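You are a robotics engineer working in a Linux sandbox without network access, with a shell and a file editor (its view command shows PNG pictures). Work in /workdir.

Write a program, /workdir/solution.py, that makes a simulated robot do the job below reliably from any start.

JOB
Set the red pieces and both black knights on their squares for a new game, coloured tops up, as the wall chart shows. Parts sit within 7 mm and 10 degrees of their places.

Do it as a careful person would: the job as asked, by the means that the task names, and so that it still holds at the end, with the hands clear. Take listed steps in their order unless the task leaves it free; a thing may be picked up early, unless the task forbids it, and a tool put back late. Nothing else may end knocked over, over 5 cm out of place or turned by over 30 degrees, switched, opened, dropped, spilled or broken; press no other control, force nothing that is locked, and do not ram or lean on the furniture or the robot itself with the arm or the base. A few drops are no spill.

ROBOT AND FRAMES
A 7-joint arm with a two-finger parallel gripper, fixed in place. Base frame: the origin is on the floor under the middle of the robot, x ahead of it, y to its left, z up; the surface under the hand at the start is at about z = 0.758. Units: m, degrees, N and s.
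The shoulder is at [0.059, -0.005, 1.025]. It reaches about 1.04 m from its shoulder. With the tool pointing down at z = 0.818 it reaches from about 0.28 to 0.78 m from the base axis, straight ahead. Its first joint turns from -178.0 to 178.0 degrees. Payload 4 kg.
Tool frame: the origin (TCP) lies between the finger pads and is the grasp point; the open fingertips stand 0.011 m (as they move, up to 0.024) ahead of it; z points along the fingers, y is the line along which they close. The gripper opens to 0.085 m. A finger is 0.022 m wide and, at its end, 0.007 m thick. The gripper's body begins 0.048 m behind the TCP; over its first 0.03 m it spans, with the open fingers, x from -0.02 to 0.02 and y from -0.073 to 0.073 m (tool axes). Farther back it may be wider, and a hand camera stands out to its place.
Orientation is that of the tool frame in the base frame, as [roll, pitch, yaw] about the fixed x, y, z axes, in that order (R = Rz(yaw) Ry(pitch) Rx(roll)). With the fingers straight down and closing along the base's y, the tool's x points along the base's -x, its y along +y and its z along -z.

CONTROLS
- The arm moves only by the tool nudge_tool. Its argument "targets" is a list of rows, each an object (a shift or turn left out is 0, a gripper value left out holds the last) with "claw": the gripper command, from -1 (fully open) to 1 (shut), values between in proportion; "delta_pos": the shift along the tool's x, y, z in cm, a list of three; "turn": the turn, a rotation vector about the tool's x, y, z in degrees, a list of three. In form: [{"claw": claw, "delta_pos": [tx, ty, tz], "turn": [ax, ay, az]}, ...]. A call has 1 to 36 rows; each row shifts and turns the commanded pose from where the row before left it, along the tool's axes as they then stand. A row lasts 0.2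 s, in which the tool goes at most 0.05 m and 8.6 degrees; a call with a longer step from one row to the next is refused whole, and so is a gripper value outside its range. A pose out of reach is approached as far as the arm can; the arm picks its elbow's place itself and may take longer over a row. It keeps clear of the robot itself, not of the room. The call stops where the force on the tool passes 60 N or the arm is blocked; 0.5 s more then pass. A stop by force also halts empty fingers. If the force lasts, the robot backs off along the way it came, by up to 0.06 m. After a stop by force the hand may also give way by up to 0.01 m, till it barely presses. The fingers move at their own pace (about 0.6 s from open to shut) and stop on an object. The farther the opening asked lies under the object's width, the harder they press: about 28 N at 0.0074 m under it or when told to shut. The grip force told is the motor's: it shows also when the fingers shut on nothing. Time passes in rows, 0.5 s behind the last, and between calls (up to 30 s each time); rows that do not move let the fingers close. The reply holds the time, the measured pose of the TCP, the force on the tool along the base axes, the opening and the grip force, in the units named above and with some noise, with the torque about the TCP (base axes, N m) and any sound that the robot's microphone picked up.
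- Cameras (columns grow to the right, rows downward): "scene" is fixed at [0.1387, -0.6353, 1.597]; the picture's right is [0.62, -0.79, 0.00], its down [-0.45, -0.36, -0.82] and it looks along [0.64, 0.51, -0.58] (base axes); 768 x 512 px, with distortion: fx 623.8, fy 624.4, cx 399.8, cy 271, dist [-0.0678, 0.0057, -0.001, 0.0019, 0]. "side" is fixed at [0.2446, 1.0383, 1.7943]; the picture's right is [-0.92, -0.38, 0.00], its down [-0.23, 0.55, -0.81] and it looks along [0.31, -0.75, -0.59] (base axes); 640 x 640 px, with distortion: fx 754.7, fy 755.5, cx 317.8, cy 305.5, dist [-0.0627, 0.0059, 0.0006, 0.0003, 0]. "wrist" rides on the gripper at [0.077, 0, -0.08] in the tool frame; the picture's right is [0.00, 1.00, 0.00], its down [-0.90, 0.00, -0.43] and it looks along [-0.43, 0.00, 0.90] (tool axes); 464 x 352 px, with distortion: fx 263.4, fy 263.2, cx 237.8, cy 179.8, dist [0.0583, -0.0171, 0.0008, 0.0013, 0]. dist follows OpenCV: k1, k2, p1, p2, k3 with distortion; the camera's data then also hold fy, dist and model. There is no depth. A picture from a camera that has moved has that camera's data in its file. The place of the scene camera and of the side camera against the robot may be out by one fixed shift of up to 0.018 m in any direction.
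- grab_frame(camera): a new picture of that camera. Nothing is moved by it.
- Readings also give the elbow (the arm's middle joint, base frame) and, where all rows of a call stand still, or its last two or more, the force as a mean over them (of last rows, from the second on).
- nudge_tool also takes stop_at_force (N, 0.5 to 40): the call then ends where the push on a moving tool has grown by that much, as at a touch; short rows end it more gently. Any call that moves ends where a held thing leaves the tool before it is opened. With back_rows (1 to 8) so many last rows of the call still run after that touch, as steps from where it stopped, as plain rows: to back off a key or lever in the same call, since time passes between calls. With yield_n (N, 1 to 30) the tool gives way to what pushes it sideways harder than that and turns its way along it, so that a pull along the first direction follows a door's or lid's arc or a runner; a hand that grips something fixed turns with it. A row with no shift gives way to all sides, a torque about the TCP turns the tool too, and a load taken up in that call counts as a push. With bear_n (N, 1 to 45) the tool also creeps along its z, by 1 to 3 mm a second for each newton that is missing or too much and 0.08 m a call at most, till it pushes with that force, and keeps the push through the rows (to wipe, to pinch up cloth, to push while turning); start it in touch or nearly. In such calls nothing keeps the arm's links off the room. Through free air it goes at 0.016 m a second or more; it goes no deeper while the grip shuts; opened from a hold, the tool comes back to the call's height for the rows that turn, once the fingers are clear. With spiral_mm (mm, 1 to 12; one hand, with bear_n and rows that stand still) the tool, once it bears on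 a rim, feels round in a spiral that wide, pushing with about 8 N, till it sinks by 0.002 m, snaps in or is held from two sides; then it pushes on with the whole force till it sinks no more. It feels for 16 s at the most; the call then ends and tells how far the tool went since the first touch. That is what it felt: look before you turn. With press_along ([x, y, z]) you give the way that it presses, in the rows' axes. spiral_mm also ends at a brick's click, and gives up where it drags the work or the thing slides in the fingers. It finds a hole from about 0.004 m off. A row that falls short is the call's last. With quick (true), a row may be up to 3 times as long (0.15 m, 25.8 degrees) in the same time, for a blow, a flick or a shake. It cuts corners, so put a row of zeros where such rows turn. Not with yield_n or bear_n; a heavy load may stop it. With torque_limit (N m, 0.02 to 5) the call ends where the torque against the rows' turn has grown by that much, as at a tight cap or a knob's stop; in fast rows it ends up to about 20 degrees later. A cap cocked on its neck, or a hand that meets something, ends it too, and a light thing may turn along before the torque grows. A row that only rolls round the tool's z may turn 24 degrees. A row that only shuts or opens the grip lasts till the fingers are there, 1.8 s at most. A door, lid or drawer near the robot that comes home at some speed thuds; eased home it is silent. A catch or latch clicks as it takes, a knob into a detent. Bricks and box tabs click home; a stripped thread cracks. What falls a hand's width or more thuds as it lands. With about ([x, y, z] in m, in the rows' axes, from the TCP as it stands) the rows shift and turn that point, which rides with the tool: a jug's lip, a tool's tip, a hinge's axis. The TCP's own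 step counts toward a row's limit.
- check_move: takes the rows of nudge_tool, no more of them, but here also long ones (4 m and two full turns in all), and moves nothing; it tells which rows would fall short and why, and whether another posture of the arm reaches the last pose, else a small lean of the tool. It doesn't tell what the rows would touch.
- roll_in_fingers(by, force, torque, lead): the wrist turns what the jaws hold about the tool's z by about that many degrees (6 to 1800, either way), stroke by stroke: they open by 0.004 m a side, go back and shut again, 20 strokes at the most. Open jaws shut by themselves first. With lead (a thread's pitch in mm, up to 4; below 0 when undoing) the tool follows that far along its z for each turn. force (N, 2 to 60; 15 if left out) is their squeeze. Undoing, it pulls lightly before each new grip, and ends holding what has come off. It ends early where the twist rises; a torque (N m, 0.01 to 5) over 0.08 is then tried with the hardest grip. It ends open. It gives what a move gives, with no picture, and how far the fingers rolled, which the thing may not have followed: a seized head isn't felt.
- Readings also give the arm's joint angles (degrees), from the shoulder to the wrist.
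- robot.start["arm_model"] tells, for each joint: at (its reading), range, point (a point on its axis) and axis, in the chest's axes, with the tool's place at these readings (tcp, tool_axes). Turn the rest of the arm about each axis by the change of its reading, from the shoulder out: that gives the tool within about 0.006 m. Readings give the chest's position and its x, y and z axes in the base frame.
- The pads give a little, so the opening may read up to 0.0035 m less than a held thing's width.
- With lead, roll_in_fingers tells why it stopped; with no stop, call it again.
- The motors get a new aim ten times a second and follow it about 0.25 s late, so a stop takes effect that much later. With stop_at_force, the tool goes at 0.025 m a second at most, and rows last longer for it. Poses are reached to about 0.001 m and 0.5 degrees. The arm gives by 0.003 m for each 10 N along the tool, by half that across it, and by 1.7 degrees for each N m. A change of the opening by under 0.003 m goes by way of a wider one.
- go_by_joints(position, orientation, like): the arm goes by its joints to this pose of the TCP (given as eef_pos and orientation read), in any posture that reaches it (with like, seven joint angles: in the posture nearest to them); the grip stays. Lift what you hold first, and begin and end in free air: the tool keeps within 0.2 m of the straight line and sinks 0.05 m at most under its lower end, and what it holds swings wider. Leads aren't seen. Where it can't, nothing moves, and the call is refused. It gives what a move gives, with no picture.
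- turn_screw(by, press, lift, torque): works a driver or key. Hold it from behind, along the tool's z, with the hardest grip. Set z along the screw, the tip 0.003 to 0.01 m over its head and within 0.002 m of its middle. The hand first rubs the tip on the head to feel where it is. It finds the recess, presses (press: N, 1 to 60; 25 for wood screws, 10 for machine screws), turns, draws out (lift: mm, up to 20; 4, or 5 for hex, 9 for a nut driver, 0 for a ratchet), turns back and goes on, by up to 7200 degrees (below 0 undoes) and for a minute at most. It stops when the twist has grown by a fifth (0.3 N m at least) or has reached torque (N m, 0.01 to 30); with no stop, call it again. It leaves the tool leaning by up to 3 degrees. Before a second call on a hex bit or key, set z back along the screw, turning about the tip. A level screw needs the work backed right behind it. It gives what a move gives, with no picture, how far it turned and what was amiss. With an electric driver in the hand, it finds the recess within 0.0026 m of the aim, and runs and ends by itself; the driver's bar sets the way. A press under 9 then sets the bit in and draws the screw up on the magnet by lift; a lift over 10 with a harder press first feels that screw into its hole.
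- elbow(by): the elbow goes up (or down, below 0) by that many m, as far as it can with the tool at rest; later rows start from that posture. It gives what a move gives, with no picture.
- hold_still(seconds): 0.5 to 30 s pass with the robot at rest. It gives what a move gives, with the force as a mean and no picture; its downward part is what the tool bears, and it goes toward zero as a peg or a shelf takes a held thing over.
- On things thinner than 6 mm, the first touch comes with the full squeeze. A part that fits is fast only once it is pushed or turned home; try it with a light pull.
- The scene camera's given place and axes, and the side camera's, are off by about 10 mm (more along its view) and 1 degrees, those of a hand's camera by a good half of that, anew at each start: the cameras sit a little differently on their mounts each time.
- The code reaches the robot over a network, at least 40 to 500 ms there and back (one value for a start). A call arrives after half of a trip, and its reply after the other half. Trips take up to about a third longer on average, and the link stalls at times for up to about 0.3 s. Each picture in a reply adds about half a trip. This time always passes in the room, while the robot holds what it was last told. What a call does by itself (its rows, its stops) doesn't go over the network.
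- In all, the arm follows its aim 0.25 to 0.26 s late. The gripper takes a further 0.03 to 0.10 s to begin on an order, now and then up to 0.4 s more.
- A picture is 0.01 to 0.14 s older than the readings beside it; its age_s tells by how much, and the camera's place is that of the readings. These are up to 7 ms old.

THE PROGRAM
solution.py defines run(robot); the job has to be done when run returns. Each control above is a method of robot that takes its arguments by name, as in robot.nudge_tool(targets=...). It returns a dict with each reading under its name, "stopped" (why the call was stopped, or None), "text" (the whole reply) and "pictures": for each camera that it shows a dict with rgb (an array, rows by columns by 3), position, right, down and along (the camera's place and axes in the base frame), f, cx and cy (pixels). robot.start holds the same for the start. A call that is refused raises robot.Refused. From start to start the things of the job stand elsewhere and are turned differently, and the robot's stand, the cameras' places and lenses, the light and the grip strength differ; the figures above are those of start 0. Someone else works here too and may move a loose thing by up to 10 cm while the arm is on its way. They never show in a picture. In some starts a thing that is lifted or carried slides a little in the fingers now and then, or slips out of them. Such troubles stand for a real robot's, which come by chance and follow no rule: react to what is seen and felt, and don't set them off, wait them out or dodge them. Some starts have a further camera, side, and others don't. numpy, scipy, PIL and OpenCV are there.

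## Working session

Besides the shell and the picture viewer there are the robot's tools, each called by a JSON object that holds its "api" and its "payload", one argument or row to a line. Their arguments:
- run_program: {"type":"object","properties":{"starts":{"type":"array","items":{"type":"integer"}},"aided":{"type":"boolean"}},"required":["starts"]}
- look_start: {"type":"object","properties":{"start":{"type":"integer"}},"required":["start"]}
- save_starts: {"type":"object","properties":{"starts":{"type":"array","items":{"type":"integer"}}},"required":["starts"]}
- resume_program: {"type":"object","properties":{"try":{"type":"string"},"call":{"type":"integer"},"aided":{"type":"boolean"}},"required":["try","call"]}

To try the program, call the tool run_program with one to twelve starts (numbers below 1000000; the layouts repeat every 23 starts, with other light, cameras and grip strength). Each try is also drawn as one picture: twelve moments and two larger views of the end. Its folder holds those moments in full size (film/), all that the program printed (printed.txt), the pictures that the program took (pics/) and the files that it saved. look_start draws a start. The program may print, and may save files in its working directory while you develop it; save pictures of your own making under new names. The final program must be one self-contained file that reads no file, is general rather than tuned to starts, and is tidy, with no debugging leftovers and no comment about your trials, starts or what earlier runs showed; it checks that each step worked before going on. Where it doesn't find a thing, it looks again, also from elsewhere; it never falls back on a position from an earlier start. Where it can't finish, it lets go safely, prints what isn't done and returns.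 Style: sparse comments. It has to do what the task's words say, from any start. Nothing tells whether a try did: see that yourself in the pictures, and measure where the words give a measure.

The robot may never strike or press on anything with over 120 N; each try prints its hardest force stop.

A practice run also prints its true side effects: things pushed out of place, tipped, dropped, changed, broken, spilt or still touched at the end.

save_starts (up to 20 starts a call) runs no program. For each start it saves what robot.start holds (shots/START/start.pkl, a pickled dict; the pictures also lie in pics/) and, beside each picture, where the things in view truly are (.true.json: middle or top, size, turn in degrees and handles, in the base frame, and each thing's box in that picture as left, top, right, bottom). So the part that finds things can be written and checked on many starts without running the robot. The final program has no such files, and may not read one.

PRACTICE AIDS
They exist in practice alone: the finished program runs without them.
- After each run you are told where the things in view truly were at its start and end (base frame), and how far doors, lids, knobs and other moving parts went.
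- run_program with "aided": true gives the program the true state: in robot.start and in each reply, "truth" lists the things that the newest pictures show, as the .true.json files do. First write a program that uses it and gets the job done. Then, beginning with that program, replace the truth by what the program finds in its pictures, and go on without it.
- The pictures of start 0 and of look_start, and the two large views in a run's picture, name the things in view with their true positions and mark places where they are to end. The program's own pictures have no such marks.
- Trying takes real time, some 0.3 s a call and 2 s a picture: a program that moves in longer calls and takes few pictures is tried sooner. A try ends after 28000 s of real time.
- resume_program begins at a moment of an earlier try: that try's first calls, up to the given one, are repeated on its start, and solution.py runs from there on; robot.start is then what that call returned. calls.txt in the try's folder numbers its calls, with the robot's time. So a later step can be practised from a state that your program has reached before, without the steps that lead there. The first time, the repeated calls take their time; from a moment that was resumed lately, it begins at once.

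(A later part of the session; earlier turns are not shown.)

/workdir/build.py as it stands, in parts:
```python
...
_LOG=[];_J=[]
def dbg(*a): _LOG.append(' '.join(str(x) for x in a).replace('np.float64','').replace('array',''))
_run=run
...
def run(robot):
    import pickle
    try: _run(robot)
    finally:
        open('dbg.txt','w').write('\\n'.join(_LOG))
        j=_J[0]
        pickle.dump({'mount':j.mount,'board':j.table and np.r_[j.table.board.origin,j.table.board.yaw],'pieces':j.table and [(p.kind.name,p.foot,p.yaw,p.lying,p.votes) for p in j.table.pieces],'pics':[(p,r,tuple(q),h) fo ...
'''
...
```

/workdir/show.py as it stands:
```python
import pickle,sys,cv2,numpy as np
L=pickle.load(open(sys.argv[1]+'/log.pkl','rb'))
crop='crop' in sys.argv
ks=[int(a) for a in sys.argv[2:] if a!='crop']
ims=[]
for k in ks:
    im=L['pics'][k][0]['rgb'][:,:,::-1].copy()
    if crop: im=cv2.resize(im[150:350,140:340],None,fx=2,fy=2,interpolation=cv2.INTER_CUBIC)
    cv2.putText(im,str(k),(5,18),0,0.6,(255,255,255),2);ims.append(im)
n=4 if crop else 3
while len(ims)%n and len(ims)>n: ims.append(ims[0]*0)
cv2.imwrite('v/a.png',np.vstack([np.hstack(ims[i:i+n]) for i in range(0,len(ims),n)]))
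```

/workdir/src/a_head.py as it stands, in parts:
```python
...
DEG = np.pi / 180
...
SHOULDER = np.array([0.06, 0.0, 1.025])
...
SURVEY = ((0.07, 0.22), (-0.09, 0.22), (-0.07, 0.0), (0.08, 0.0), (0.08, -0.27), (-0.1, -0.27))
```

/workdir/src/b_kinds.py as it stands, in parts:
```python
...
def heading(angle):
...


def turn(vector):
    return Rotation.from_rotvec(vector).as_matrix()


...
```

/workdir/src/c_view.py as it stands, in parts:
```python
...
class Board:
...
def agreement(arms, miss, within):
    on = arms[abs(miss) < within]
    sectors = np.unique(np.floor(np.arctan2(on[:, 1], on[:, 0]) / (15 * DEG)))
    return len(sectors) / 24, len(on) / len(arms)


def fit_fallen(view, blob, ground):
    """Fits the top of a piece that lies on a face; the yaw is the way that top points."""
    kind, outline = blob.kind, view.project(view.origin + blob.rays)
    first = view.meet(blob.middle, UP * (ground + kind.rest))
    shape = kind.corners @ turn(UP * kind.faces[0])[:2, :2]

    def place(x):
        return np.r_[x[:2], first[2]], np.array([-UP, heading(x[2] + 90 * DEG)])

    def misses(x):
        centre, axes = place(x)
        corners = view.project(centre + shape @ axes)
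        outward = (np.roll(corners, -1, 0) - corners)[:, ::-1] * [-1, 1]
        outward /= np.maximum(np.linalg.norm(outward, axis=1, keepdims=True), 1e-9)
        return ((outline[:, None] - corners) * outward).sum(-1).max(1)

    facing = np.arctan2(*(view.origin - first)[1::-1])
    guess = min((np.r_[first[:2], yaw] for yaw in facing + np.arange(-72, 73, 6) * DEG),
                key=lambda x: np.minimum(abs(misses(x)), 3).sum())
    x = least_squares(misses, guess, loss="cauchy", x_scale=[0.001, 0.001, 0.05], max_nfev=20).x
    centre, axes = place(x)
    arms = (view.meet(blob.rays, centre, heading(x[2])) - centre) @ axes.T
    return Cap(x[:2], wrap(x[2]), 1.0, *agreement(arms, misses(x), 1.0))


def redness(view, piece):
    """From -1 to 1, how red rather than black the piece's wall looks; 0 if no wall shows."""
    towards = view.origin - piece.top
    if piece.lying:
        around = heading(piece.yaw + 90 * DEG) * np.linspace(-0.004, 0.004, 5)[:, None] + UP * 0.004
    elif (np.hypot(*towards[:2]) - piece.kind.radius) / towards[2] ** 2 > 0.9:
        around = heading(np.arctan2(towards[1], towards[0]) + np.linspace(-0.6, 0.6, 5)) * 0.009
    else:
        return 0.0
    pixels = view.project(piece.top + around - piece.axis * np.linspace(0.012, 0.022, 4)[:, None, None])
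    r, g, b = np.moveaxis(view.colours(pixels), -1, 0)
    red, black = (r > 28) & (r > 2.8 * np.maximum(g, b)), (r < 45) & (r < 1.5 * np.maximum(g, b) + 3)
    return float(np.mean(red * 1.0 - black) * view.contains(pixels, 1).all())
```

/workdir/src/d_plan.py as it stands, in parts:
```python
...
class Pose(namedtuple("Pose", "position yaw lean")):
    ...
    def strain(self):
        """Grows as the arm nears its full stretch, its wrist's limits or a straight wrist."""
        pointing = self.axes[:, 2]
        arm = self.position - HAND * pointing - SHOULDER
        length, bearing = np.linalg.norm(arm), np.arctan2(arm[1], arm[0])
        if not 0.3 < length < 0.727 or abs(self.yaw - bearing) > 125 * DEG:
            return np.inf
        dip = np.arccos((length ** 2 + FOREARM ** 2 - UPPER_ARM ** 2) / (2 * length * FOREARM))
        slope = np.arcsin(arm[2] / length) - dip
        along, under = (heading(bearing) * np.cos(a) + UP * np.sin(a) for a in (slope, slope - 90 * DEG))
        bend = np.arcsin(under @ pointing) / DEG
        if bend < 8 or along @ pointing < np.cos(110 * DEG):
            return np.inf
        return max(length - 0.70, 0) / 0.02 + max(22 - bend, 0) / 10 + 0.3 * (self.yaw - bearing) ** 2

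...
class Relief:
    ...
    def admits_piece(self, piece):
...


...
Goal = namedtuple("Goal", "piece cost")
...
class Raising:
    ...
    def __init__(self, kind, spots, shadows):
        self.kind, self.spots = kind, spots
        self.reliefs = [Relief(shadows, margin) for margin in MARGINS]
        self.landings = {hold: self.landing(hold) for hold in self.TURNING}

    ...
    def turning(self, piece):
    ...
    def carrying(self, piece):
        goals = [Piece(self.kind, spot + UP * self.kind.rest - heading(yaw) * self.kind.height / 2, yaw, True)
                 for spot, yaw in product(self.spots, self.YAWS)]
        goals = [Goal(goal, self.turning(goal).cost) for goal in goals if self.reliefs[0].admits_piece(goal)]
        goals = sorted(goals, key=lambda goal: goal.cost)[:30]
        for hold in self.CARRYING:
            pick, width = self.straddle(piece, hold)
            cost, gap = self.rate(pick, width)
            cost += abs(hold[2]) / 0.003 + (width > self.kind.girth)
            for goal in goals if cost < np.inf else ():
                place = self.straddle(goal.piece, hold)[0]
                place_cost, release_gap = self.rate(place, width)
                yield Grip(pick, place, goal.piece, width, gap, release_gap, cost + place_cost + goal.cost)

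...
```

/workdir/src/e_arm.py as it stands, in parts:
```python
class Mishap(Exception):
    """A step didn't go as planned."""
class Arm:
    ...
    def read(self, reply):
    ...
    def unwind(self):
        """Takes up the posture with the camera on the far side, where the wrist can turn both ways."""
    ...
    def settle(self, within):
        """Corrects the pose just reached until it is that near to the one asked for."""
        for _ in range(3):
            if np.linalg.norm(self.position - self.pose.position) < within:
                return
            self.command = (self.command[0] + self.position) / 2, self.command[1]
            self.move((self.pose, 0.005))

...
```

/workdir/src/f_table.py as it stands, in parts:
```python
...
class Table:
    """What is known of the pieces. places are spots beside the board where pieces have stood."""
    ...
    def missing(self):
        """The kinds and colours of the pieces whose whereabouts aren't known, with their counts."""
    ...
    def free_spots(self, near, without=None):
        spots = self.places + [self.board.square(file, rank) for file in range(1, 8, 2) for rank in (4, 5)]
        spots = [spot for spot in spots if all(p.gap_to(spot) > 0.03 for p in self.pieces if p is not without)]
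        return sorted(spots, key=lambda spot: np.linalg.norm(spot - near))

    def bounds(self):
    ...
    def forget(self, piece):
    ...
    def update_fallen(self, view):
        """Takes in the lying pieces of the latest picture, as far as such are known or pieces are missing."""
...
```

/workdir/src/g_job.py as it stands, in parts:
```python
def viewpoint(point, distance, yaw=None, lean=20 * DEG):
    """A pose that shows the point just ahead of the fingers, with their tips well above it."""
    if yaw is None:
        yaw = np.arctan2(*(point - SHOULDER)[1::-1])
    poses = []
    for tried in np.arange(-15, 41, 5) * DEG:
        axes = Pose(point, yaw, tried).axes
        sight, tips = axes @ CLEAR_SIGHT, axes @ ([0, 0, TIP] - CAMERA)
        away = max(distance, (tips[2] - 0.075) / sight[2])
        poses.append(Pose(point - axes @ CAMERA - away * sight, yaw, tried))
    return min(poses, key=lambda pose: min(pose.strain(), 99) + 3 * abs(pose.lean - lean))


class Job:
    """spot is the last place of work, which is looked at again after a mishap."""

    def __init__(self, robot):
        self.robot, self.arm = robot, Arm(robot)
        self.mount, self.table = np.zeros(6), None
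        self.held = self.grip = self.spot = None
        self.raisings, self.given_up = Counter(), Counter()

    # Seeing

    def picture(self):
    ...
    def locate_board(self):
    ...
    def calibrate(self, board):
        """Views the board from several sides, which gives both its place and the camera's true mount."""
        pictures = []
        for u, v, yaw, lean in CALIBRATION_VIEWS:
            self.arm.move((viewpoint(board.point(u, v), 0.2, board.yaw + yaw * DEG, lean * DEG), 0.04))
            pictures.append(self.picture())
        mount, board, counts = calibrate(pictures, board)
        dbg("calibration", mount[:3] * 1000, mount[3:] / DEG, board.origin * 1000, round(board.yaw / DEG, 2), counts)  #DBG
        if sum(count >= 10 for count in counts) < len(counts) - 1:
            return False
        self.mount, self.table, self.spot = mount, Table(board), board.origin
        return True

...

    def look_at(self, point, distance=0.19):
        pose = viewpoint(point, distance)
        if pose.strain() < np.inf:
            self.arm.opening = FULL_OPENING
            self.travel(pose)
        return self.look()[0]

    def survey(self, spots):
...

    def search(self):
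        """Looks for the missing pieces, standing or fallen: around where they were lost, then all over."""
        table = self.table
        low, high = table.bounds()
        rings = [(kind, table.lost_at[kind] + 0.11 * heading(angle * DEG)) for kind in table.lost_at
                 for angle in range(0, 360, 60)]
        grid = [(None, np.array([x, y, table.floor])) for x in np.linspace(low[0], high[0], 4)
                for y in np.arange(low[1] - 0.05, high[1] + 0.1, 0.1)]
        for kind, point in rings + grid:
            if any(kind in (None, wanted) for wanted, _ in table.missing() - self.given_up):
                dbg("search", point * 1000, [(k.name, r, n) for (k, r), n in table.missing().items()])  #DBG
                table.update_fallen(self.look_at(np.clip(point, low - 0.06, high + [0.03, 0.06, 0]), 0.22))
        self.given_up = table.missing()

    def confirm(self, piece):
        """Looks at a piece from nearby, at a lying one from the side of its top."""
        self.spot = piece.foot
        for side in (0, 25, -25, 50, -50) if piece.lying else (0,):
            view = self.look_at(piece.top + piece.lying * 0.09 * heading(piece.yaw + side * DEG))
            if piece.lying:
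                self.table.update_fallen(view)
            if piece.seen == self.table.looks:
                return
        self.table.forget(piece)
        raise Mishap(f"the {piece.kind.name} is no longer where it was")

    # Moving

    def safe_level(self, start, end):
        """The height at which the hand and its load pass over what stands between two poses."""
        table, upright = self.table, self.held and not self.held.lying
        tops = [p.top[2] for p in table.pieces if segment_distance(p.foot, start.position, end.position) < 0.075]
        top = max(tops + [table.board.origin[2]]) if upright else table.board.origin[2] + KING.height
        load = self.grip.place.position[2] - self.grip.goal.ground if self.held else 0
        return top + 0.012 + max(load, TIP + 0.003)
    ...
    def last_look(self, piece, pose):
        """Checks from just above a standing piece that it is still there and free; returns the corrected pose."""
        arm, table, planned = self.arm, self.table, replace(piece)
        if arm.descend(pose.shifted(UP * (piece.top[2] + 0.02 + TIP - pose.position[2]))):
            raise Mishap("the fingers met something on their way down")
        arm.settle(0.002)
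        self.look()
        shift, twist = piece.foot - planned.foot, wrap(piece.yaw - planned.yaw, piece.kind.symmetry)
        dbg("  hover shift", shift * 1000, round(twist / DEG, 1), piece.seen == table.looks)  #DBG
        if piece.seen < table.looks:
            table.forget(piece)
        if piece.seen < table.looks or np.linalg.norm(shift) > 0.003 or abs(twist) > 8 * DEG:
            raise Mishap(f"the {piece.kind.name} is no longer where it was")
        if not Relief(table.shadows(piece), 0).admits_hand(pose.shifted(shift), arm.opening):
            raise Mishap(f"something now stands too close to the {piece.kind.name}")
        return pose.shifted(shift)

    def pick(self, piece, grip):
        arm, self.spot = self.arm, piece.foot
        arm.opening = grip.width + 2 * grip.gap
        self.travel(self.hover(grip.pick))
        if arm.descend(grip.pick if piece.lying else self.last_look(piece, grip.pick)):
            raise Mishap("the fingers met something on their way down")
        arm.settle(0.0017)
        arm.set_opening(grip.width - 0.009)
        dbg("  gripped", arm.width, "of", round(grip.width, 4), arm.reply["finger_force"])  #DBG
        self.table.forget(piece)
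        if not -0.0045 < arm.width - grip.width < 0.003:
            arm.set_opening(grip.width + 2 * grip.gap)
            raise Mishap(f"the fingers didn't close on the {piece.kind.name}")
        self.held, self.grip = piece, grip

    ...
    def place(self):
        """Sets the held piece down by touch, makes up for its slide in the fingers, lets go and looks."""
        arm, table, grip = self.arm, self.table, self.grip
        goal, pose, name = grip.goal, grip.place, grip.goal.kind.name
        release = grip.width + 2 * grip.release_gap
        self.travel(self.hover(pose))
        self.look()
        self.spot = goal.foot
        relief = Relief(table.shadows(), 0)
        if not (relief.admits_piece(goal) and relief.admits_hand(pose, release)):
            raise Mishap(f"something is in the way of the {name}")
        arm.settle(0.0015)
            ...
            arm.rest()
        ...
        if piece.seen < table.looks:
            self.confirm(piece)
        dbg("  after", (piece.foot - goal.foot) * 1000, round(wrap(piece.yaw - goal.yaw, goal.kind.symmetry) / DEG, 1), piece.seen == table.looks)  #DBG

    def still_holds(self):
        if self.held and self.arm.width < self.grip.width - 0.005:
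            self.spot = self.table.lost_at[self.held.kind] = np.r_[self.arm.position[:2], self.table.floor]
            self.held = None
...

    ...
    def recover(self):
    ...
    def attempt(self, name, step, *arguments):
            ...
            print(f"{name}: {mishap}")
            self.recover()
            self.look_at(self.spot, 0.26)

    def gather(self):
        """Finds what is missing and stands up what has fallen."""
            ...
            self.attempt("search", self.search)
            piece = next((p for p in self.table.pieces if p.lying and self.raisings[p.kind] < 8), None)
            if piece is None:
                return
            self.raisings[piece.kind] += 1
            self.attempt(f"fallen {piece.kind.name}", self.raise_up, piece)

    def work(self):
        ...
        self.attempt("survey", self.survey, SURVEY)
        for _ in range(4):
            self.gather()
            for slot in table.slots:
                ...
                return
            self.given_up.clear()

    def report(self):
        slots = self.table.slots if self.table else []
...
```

```bash
cd /workdir; python3 - <<'E'
import re
def rep(a,b):
    global s
    assert s.count(a)>=1,a
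    s=s.replace(a,b)
s=open('src/f_table.py').read()
rep('''for file in range(1, 8, 2) for rank in (4, 5)]''','''for file in range(8) for rank in (4, 5)]''')
open('src/f_table.py','w').write(s)
s=open('src/b_kinds.py').read()
rep('''def turn(vector):''','''def bearing(vector):
    return np.arctan2(vector[1], vector[0])


def turn(vector):''')
open('src/b_kinds.py','w').write(s)
s=open('src/c_view.py').read()
rep('''    facing = np.arctan2(*(view.origin - first)[1::-1])
    guess = min((np.r_[first[:2], yaw] for yaw in facing + np.arange(-72, 73, 6) * DEG),''','''    guess = min((np.r_[first[:2], yaw] for yaw in bearing(view.origin - first) + np.arange(-72, 73, 6) * DEG),''')
rep('np.arctan2(towards[1], towards[0])','bearing(towards)')
rep('''    on = arms[abs(miss) < within]
    sectors = np.unique(np.floor(np.arctan2(on[:, 1], on[:, 0]) / (15 * DEG)))
    return len(sectors) / 24''','''    on = arms[abs(miss) < within]
    return len(np.unique(bearing(on.T) // (15 * DEG))) / 24''')
open('src/c_view.py','w').write(s)
s=open('src/d_plan.py').read()
rep('''        length, bearing = np.linalg.norm(arm), np.arctan2(arm[1], arm[0])
        if not 0.3 < length < 0.727 or abs(self.yaw - bearing) > 125 * DEG:''','''        length, twist = np.linalg.norm(arm), self.yaw - bearing(arm)
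        if not 0.3 < length < 0.727 or abs(twist) > 125 * DEG:''')
rep('heading(bearing) * np.cos(a)','heading(bearing(arm)) * np.cos(a)')
rep('0.3 * (self.yaw - bearing) ** 2','0.3 * twist ** 2')
open('src/d_plan.py','w').write(s)
s=open('src/g_job.py').read()
rep('yaw = np.arctan2(*(point - SHOULDER)[1::-1])','yaw = bearing(point - SHOULDER)')
rep('''    """spot is the last place of work, which is looked at again after a mishap."""

''','')
rep('self.held = self.grip = self.spot = None','self.held = self.grip = None')
rep('self.mount, self.table, self.spot = mount, Table(board), board.origin','self.mount, self.table = mount, Table(board)')
rep('''    def look_at(self, point, distance=0.19):
        pose = viewpoint(point, distance)''','''    def look_at(self, point, distance=0.19, lean=20 * DEG):
        pose = viewpoint(point, distance, lean=lean)''')
a=s.index('    def search(self)');b=s.index('    # Moving')
s=s[:a]+'''    def search(self):
        """Looks for the missing pieces, standing or fallen: around where they were lost, then all over."""
        table = self.table
        low, high = table.bounds()
        ring = [np.zeros(3), *0.11 * heading(np.arange(6) * 60 * DEG)]
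        near = [(kind, place + offset) for kind, place in table.lost_at.items() for offset in ring]
        grid = [(None, np.array([x, y, table.floor])) for x in np.linspace(low[0], high[0], 4)
                for y in np.arange(low[1] - 0.05, high[1] + 0.1, 0.1)]
        for kind, point in near + grid:
            if any(kind in (None, wanted) for wanted, _ in table.missing() - self.given_up):
                dbg("search", point * 1000, [(k.name, r, n) for (k, r), n in table.missing().items()])  #DBG
                table.update_fallen(self.look_at(np.clip(point, low - 0.06, high + [0.03, 0.06, 0]), 0.21))
        self.given_up = table.missing()

    def face(self, piece, side):
        """Looks at a lying piece's top; towards the robot the camera is brought by leaning the hand."""
        way, outward = heading(piece.yaw + side), heading(bearing(piece.top - SHOULDER))
        back = max(-way @ outward, 0)
        view = self.look_at(piece.top + 0.11 * (way + 0.8 * back * outward), lean=(20 + 15 * back) * DEG)
        self.table.update_fallen(view)

    def confirm(self, piece):
        for side in (0, 25, -25, 50, -50) if piece.lying else (0,):
            if piece.lying:
                self.face(piece, side * DEG)
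            else:
                self.look_at(piece.top)
            if piece.seen == self.table.looks:
                return
        self.table.forget(piece)
        raise Mishap(f"the {piece.kind.name} is no longer where it was")

'''+s[b:]
rep('arm, self.spot = self.arm, piece.foot','arm = self.arm')
rep('''        self.spot = goal.foot
''','')
rep('self.spot = self.table.lost_at[self.held.kind] =','self.table.lost_at[self.held.kind] =')
rep('''        if piece.seen < table.looks:
            self.confirm(piece)
        spots =''','''        self.confirm(piece)
        spots =''')
rep('''            self.recover()
            self.look_at(self.spot, 0.26)
''','''            spot = np.r_[self.arm.position[:2], self.table.floor]
            self.recover()
            self.look_at(spot, 0.26)
''')
rep('''            piece = next((p for p in self.table.pieces if p.lying and self.raisings[p.kind] < 8), None)
            if piece is None:
                return
            self.raisings[piece.kind] += 1
''','''            fallen = [p for p in self.table.pieces if p.lying and self.raisings[p.kind] < 6]
            if not fallen:
                return
            piece = min(fallen, key=lambda p: self.raisings[p.kind])
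            self.raisings[piece.kind] += 1
''')
rep('''            self.given_up.clear()
''','''            self.given_up.clear()
            self.raisings.clear()
''')
rep('for _ in range(4):\n            self.gather()','for _ in range(3):\n            self.gather()')
assert 'self.spot' not in s
open('src/g_job.py','w').write(s)
s=open('build.py').read()
rep("'pics':[(p,r,tuple(q),h) for p,r,q,h in _P]}","'pics':[(dict(p,rgb=cv2.imencode('.png',p['rgb'])[1]),r,tuple(q),h) for p,r,q,h in _P]}")
open('build.py','w').write(s)
open('lg.py','w').write('''import pickle,cv2
def load(d):
    L=pickle.load(open(d+'/log.pkl','rb'))
    for p in L['pics']:
        if p[0]['rgb'].ndim<3: p[0]['rgb']=cv2.imdecode(p[0]['rgb'],1)
    return L
''')
s=open('show.py').read();rep("L=pickle.load(open(sys.argv[1]+'/log.pkl','rb'))","import lg;L=lg.load(sys.argv[1])");open('show.py','w').write(s)
E
cat > dev_resume.py <<'E'

def _locate(self):
    self.mount=np.array([-0.0014324496547267233, -0.0032568740761293393, 0.0010766784561318454, 0.005946896096911207, -0.0031458484458218527, -0.0044105927547315425]);self.table=Table(Board(*[0.7000607757172579, 0.14940283350431027, 0.777224789708515, -0.0041093081935942456]))
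    self.table.places=[np.array([x,y,self.table.floor]) for x,y in [(0.583,-0.052),(0.832,-0.071),(0.67,-0.144),(0.54,-0.078),(0.737,-0.086),(0.522,-0.19)]]
Job.locate_board=_locate
def _work(self):
    self.arm.unwind();self.locate_board();self.survey(SURVEY);self.gather()
Job.work=_work
E
python3 build.py dev_resume.py; python3 -c "import solution"; python3 t12.py | sed 's/np.float64//g' | grep -v turn
```

```text
rook True [666.2 159.3 786.7] -31 13 land [(1.0), (0.8), (0.7), (0.1), (0.0), (0.0)]
    ((1.0), True, array([582.3, -51.4, 767.7])) 0.9
pawn True [724.5 116.2 786.4] 101 10 land [(0.8), (0.8), (0.7), (0.1), (0.0), (0.0)]
    ((1.6), True, array([582.3, -51.4, 767.4])) 0.8
knight False [618.5 371.9 767. ] -37 9 land [(0.8), (0.8), (0.7), (0.1), (0.0), (0.0)]
    ((1.3), True, array([582.3, -51.4, 767. ])) 0.6
bishop True [738.3 187.1 786.4] 142 11 land [(0.8), (0.7), (0.7), (0.1), (0.0), (0.0)]
    ((4.7), True, array([630. , 133.9, 786.4])) 0.6
king True [643.7  59.  786.7] -38 9 land [(0.8), (0.7), (0.7), (0.1), (0.0), (0.0)]
    ((1.6), False, array([770. , 133.4, 802.7])) 0.2
```

{"api": "resume_program", "payload": {
  "try": "runs/013_start3",
  "call": 184
}}

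```text
start 3: the program ran to its end; ended at 873 s after 260 calls; force stops 0; side effects: none; picture: runs/016_start3/film.png
truly, at the start (base frame, m): chess pawn middle [0.522, -0.026, 0.773], turned -101.0 degrees; chess pawn middle [0.674, -0.07, 0.773], turned 47.0 degrees; chess pawn middle [0.631, -0.111, 0.773], turned 106.0 degrees; chess pawn middle [0.74, -0.215, 0.773], turned -50.0 degrees; chess pawn middle [0.583, -0.052, 0.773], turned 49.0 degrees; chess pawn middle [0.795, -0.127, 0.773], turned -79.0 degrees; chess pawn middle [0.622, -0.029, 0.773], turned 160.0 degrees; chess pawn middle [0.716, -0.03, 0.773], turned -138.0 degrees; chess rook middle [0.832, -0.071, 0.775], turned 42.0 degrees; chess knight middle [0.573, -0.184, 0.778], turned 139.0 degrees; chess bishop middle [0.624, -0.194, 0.778], turned -93.0 degrees; chess queen middle [0.67, -0.144, 0.781], turned -76.0 degrees; chess king middle [0.54, -0.078, 0.783], turned -43.0 degrees; chess bishop middle [0.737, -0.086, 0.778], turned 80.0 degrees; chess knight middle [0.522, -0.19, 0.778], turned -73.0 degrees; chess rook middle [0.804, -0.206, 0.775], turned 34.0 degrees
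truly, at the end (base frame, m): chess pawn middle [0.522, -0.026, 0.773], turned -101.0 degrees; chess pawn middle [0.674, -0.07, 0.773], turned 47.0 degrees; chess pawn middle [0.631, -0.111, 0.773], turned 106.0 degrees; chess pawn middle [0.74, -0.215, 0.773], turned -50.0 degrees; chess pawn middle [0.715, 0.135, 0.793], turned 122.0 degrees; chess pawn middle [0.795, -0.127, 0.773], turned -79.0 degrees; chess pawn middle [0.676, -0.02, 0.773], turned 160.0 degrees; chess pawn middle [0.716, -0.03, 0.773], turned -138.0 degrees; chess rook middle [0.603, 0.133, 0.795], turned -130.0 degrees; chess knight middle [0.573, -0.184, 0.778], turned 139.0 degrees; chess bishop middle [0.624, -0.194, 0.778], turned -93.0 degrees; chess queen middle [0.585, -0.051, 0.781], turned 10.0 degrees; chess king middle [0.798, 0.164, 0.803], turned 80.0 degrees; chess bishop middle [0.523, -0.191, 0.778], turned 90.0 degrees; chess knight middle [0.771, 0.133, 0.798], turned -118.0 degrees; chess rook middle [0.804, -0.206, 0.775], turned 34.0 degrees
Not done: knight on B1, knight on G1, rook on A8, pawn on A7, knight on B8, pawn on B7, bishop on C8, pawn on C7, pawn on D7, queen on D8, pawn on E7, king on E8, bishop on F8, pawn on F7, knight on G8, pawn on G7, rook on H8, pawn on H7
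```

```bash
cd /workdir; grep -v -e rows -e '^   pic' -e search -e 'hover shift' -e gripped runs/016_start3/dbg.txt | sed 's/  */ /g' | cut -c1-140 | head -70; grep -c search runs/016_start3/dbg.txt
```

```text
survey 25 [('knight', False, 1), ('rook', True, 1), ('pawn', True, 1), ('knight', True, 1), ('bishop', True, 1), ('queen', True, 1), ('king'
fallen queen [631.3 316.7 767.4] -101 0.97
fallen knight [619. 372.5 767. ] -40 1.08
fallen knight [ 747.9 -164.7 767. ] 96 1.04
fallen king [643.5 58.6 786.7] -37 1.02
fallen rook [666.2 159. 786.7] -31 1.09
fallen pawn [724.1 115.6 786.4] 101 1.15
fallen bishop [741.3 178.9 786.4] 149 0.96
== raise queen 406.7
 plan [635.3 339.1 767.4] score 1.5 depth 0.007 lean 0 yaw 79>80 gaps 0.007 0.007 goal [634. 156.6 786.4] -100 True 0
 touch dz 2.6
 after [-0.4 2. 0. ] 0.1 True
== raise knight 439.5
 plan [602.4 383.9 767. ] score 1.2 depth 0.006 lean 0 yaw -37>-20 gaps 0.007 0.007 goal [521.2 -71.2 767. ] -20 True 0
 touch dz 0.7
 after [-0.5 0.9 0. ] -0.3 True
== raise king 473.7
 plan [623.6 74.6 786.7] score 1.7 depth 0.002 lean -25 yaw -37>80 gaps 0.007 0.007 goal [798.1 164.7 777.2] 80 False 65
 touch dz 0.5
 after [-0. -1.5 0. ] 4.0 True
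== raise rook 509.4
 plan [651.3 169. 786.7] score 2.0 depth 0.007 lean 0 yaw 58>-10 gaps 0.007 0.007 goal [689.2 182.4 786.7] -100 True 0
 touch dz -1.1
 after [ 0.8 -0.6 0. ] -0.1 True
== raise pawn 537.5
 plan [727.3 101.2 786.4] score 1.6 depth 0.007 lean 0 yaw 101>-20 gaps 0.007 0.007 goal [ 508.1 -185. 767.4] -20 True 0
 touch dz -1.8
 after [ 2.7 -0.5 0. ] 0.7 True
== raise bishop 571.2
 plan [759.3 169.3 786.4] score 2.9 depth 0.001 lean 30 yaw 60>30 gaps 0.005 0.007 goal [842. -88.3 767.4] 120 True 30
 touch dz -0.5
 after [0.1 0.2 0. ] -0.1 True
== raise knight 603.4
 plan [ 750.1 -184.2 767. ] score 1.7 depth 0.002 lean -25 yaw 96>80 gaps 0.007 0.007 goal [770. 133.4 777.2] 80 False 65
 touch dz 1.3
 after [ 0.4 -0. 0. ] 35.8 True
== raise queen 639.6
 plan [633.9 158.6 786.4] score 0.9 depth -0.002 lean 55 yaw 80>40 gaps 0.007 0.007 goal [583. -52. 758.2] 40 False -35
 touch dz 0.7
 after [1.4 0.8 0. ] -0.7 True
== raise rook 674.0
 plan [690. 181.4 786.7] score 0.9 depth -0.002 lean 55 yaw 79>-40 gaps 0.007 0.007 goal [602. 134.1 777.2] -40 False -35
 touch dz 1.0
 after [ 0.8 -1.8 0. ] -0.6 True
== raise pawn 707.7
 plan [ 510.9 -185.3 767.4] score 0.9 depth 0.002 lean -25 yaw -20>80 gaps 0.007 0.007 goal [714. 133.6 777.2] 80 False 65
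 touch dz 1.4
 after [0.5 0.9 0. ] -7.4 True
== raise bishop 743.5
 plan [842.3 -88. 767.4] score 0.8 depth -0.002 lean 55 yaw -60>0 gaps 0.007 0.007 goal [ 522. -190. 758.2] 0 False -35
 touch dz 0.6
 after [ 0.7 -1.5 0. ] 0.6 True
== raise knight 779.8
 plan [520.7 -70.9 767. ] score 1.2 depth 0.006 lean 0 yaw -20>20 gaps 0.007 0.007 goal [521.2 -84.8 767. ] 20 True 0
 touch dz -0.2
 after [-0.7 3.7 0. ] -6.5 True
== raise knight 810.1
 plan [520.6 -82.4 767. ] score 1.3 depth 0.006 lean 0 yaw 15>20 gaps 0.007 0.007 goal [521.2 -84.8 767. ] 20 True 0
 touch dz -0.7
 after [-1.4 2.4 0. ] -5.9 True
== raise knight 838.7
 plan [519.9 -83.6 767. ] score 2.9 depth 0.002 lean -25 yaw 15>80 gaps 0.004 0.007 goal [658. 133.8 777.2] 80 False 65
 touch dz 0.8
 after [-0.5 0.8 0. ] -35.9 True
PRINT Not done: knight on B1, knight on G1, rook on A8, pawn on A7, knight on B8, pawn on B7, bishop on C8, pawn on C7, pawn on D7, queen on
23
```

View /workdir/runs/016_start3/film.png

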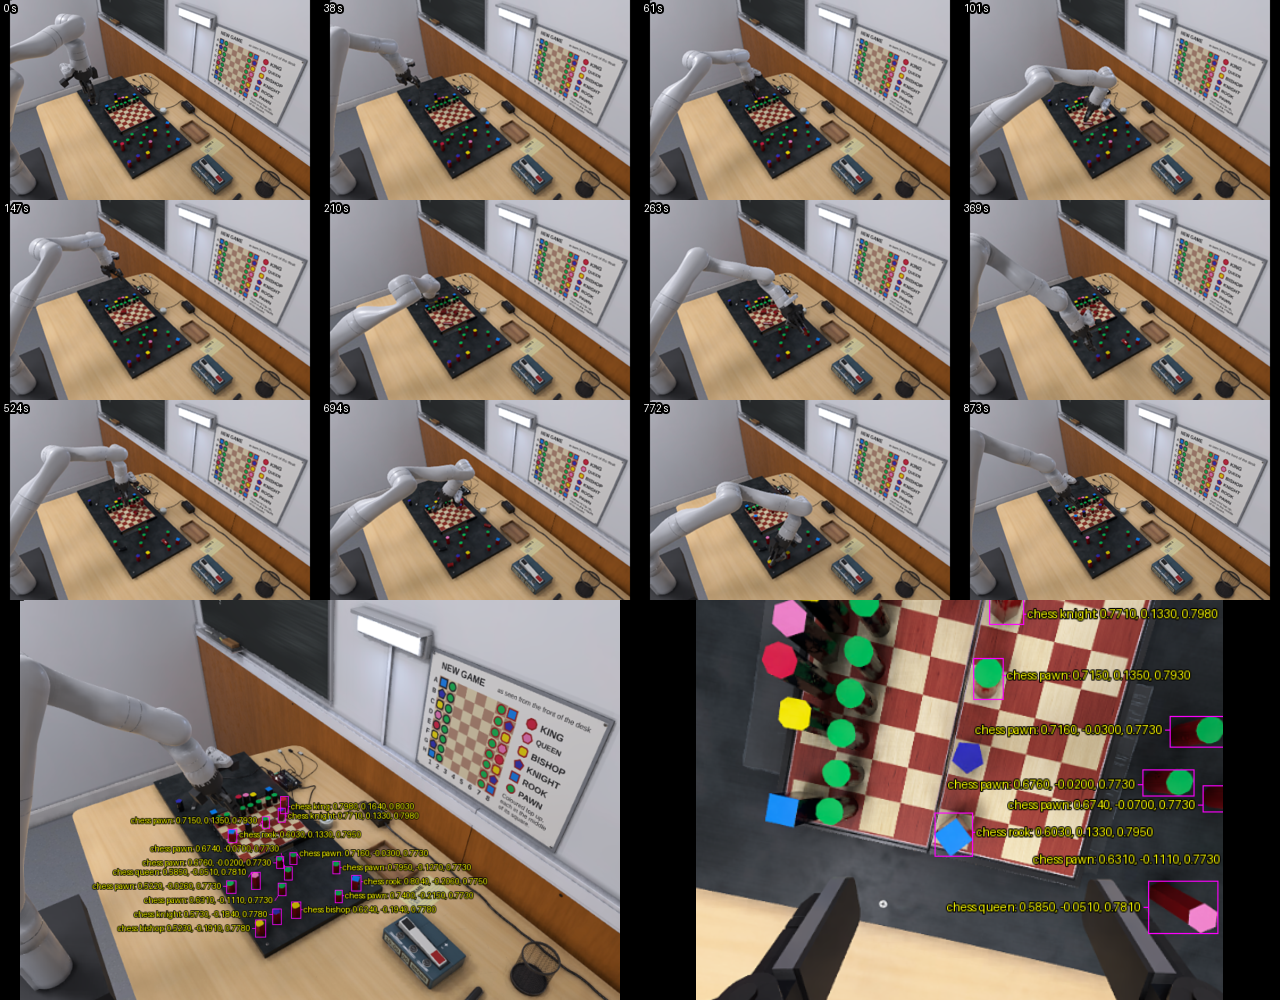

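```bash
cd /workdir; python3 - <<'E'
def rep(a,b):
    global s
    assert s.count(a)>=1,a
    s=s.replace(a,b)
s=open('src/d_plan.py').read()
rep('''        goals = [Goal(goal, self.turning(goal).cost) for goal in goals if self.reliefs[0].admits_piece(goal)]
''','''        board = max(spot[2] for spot in self.spots)
        goals = [Goal(goal, self.turning(goal).cost + (goal.ground < board - 0.005))
                 for goal in goals if self.reliefs[0].admits_piece(goal)]
''')
open('src/d_plan.py','w').write(s)
E
python3 build.py; python3 t12.py | sed 's/np.float64//g' | grep array
```

```text
    ((1.2), True, array([602. , 134.1, 786.7])) 1.0
    ((1.7), True, array([602. , 134.1, 786.4])) 0.9
    ((1.4), True, array([602. , 134.1, 786. ])) 0.7
    ((4.7), True, array([630. , 133.9, 786.4])) 0.6
    ((1.6), False, array([770. , 133.4, 802.7])) 0.2
```

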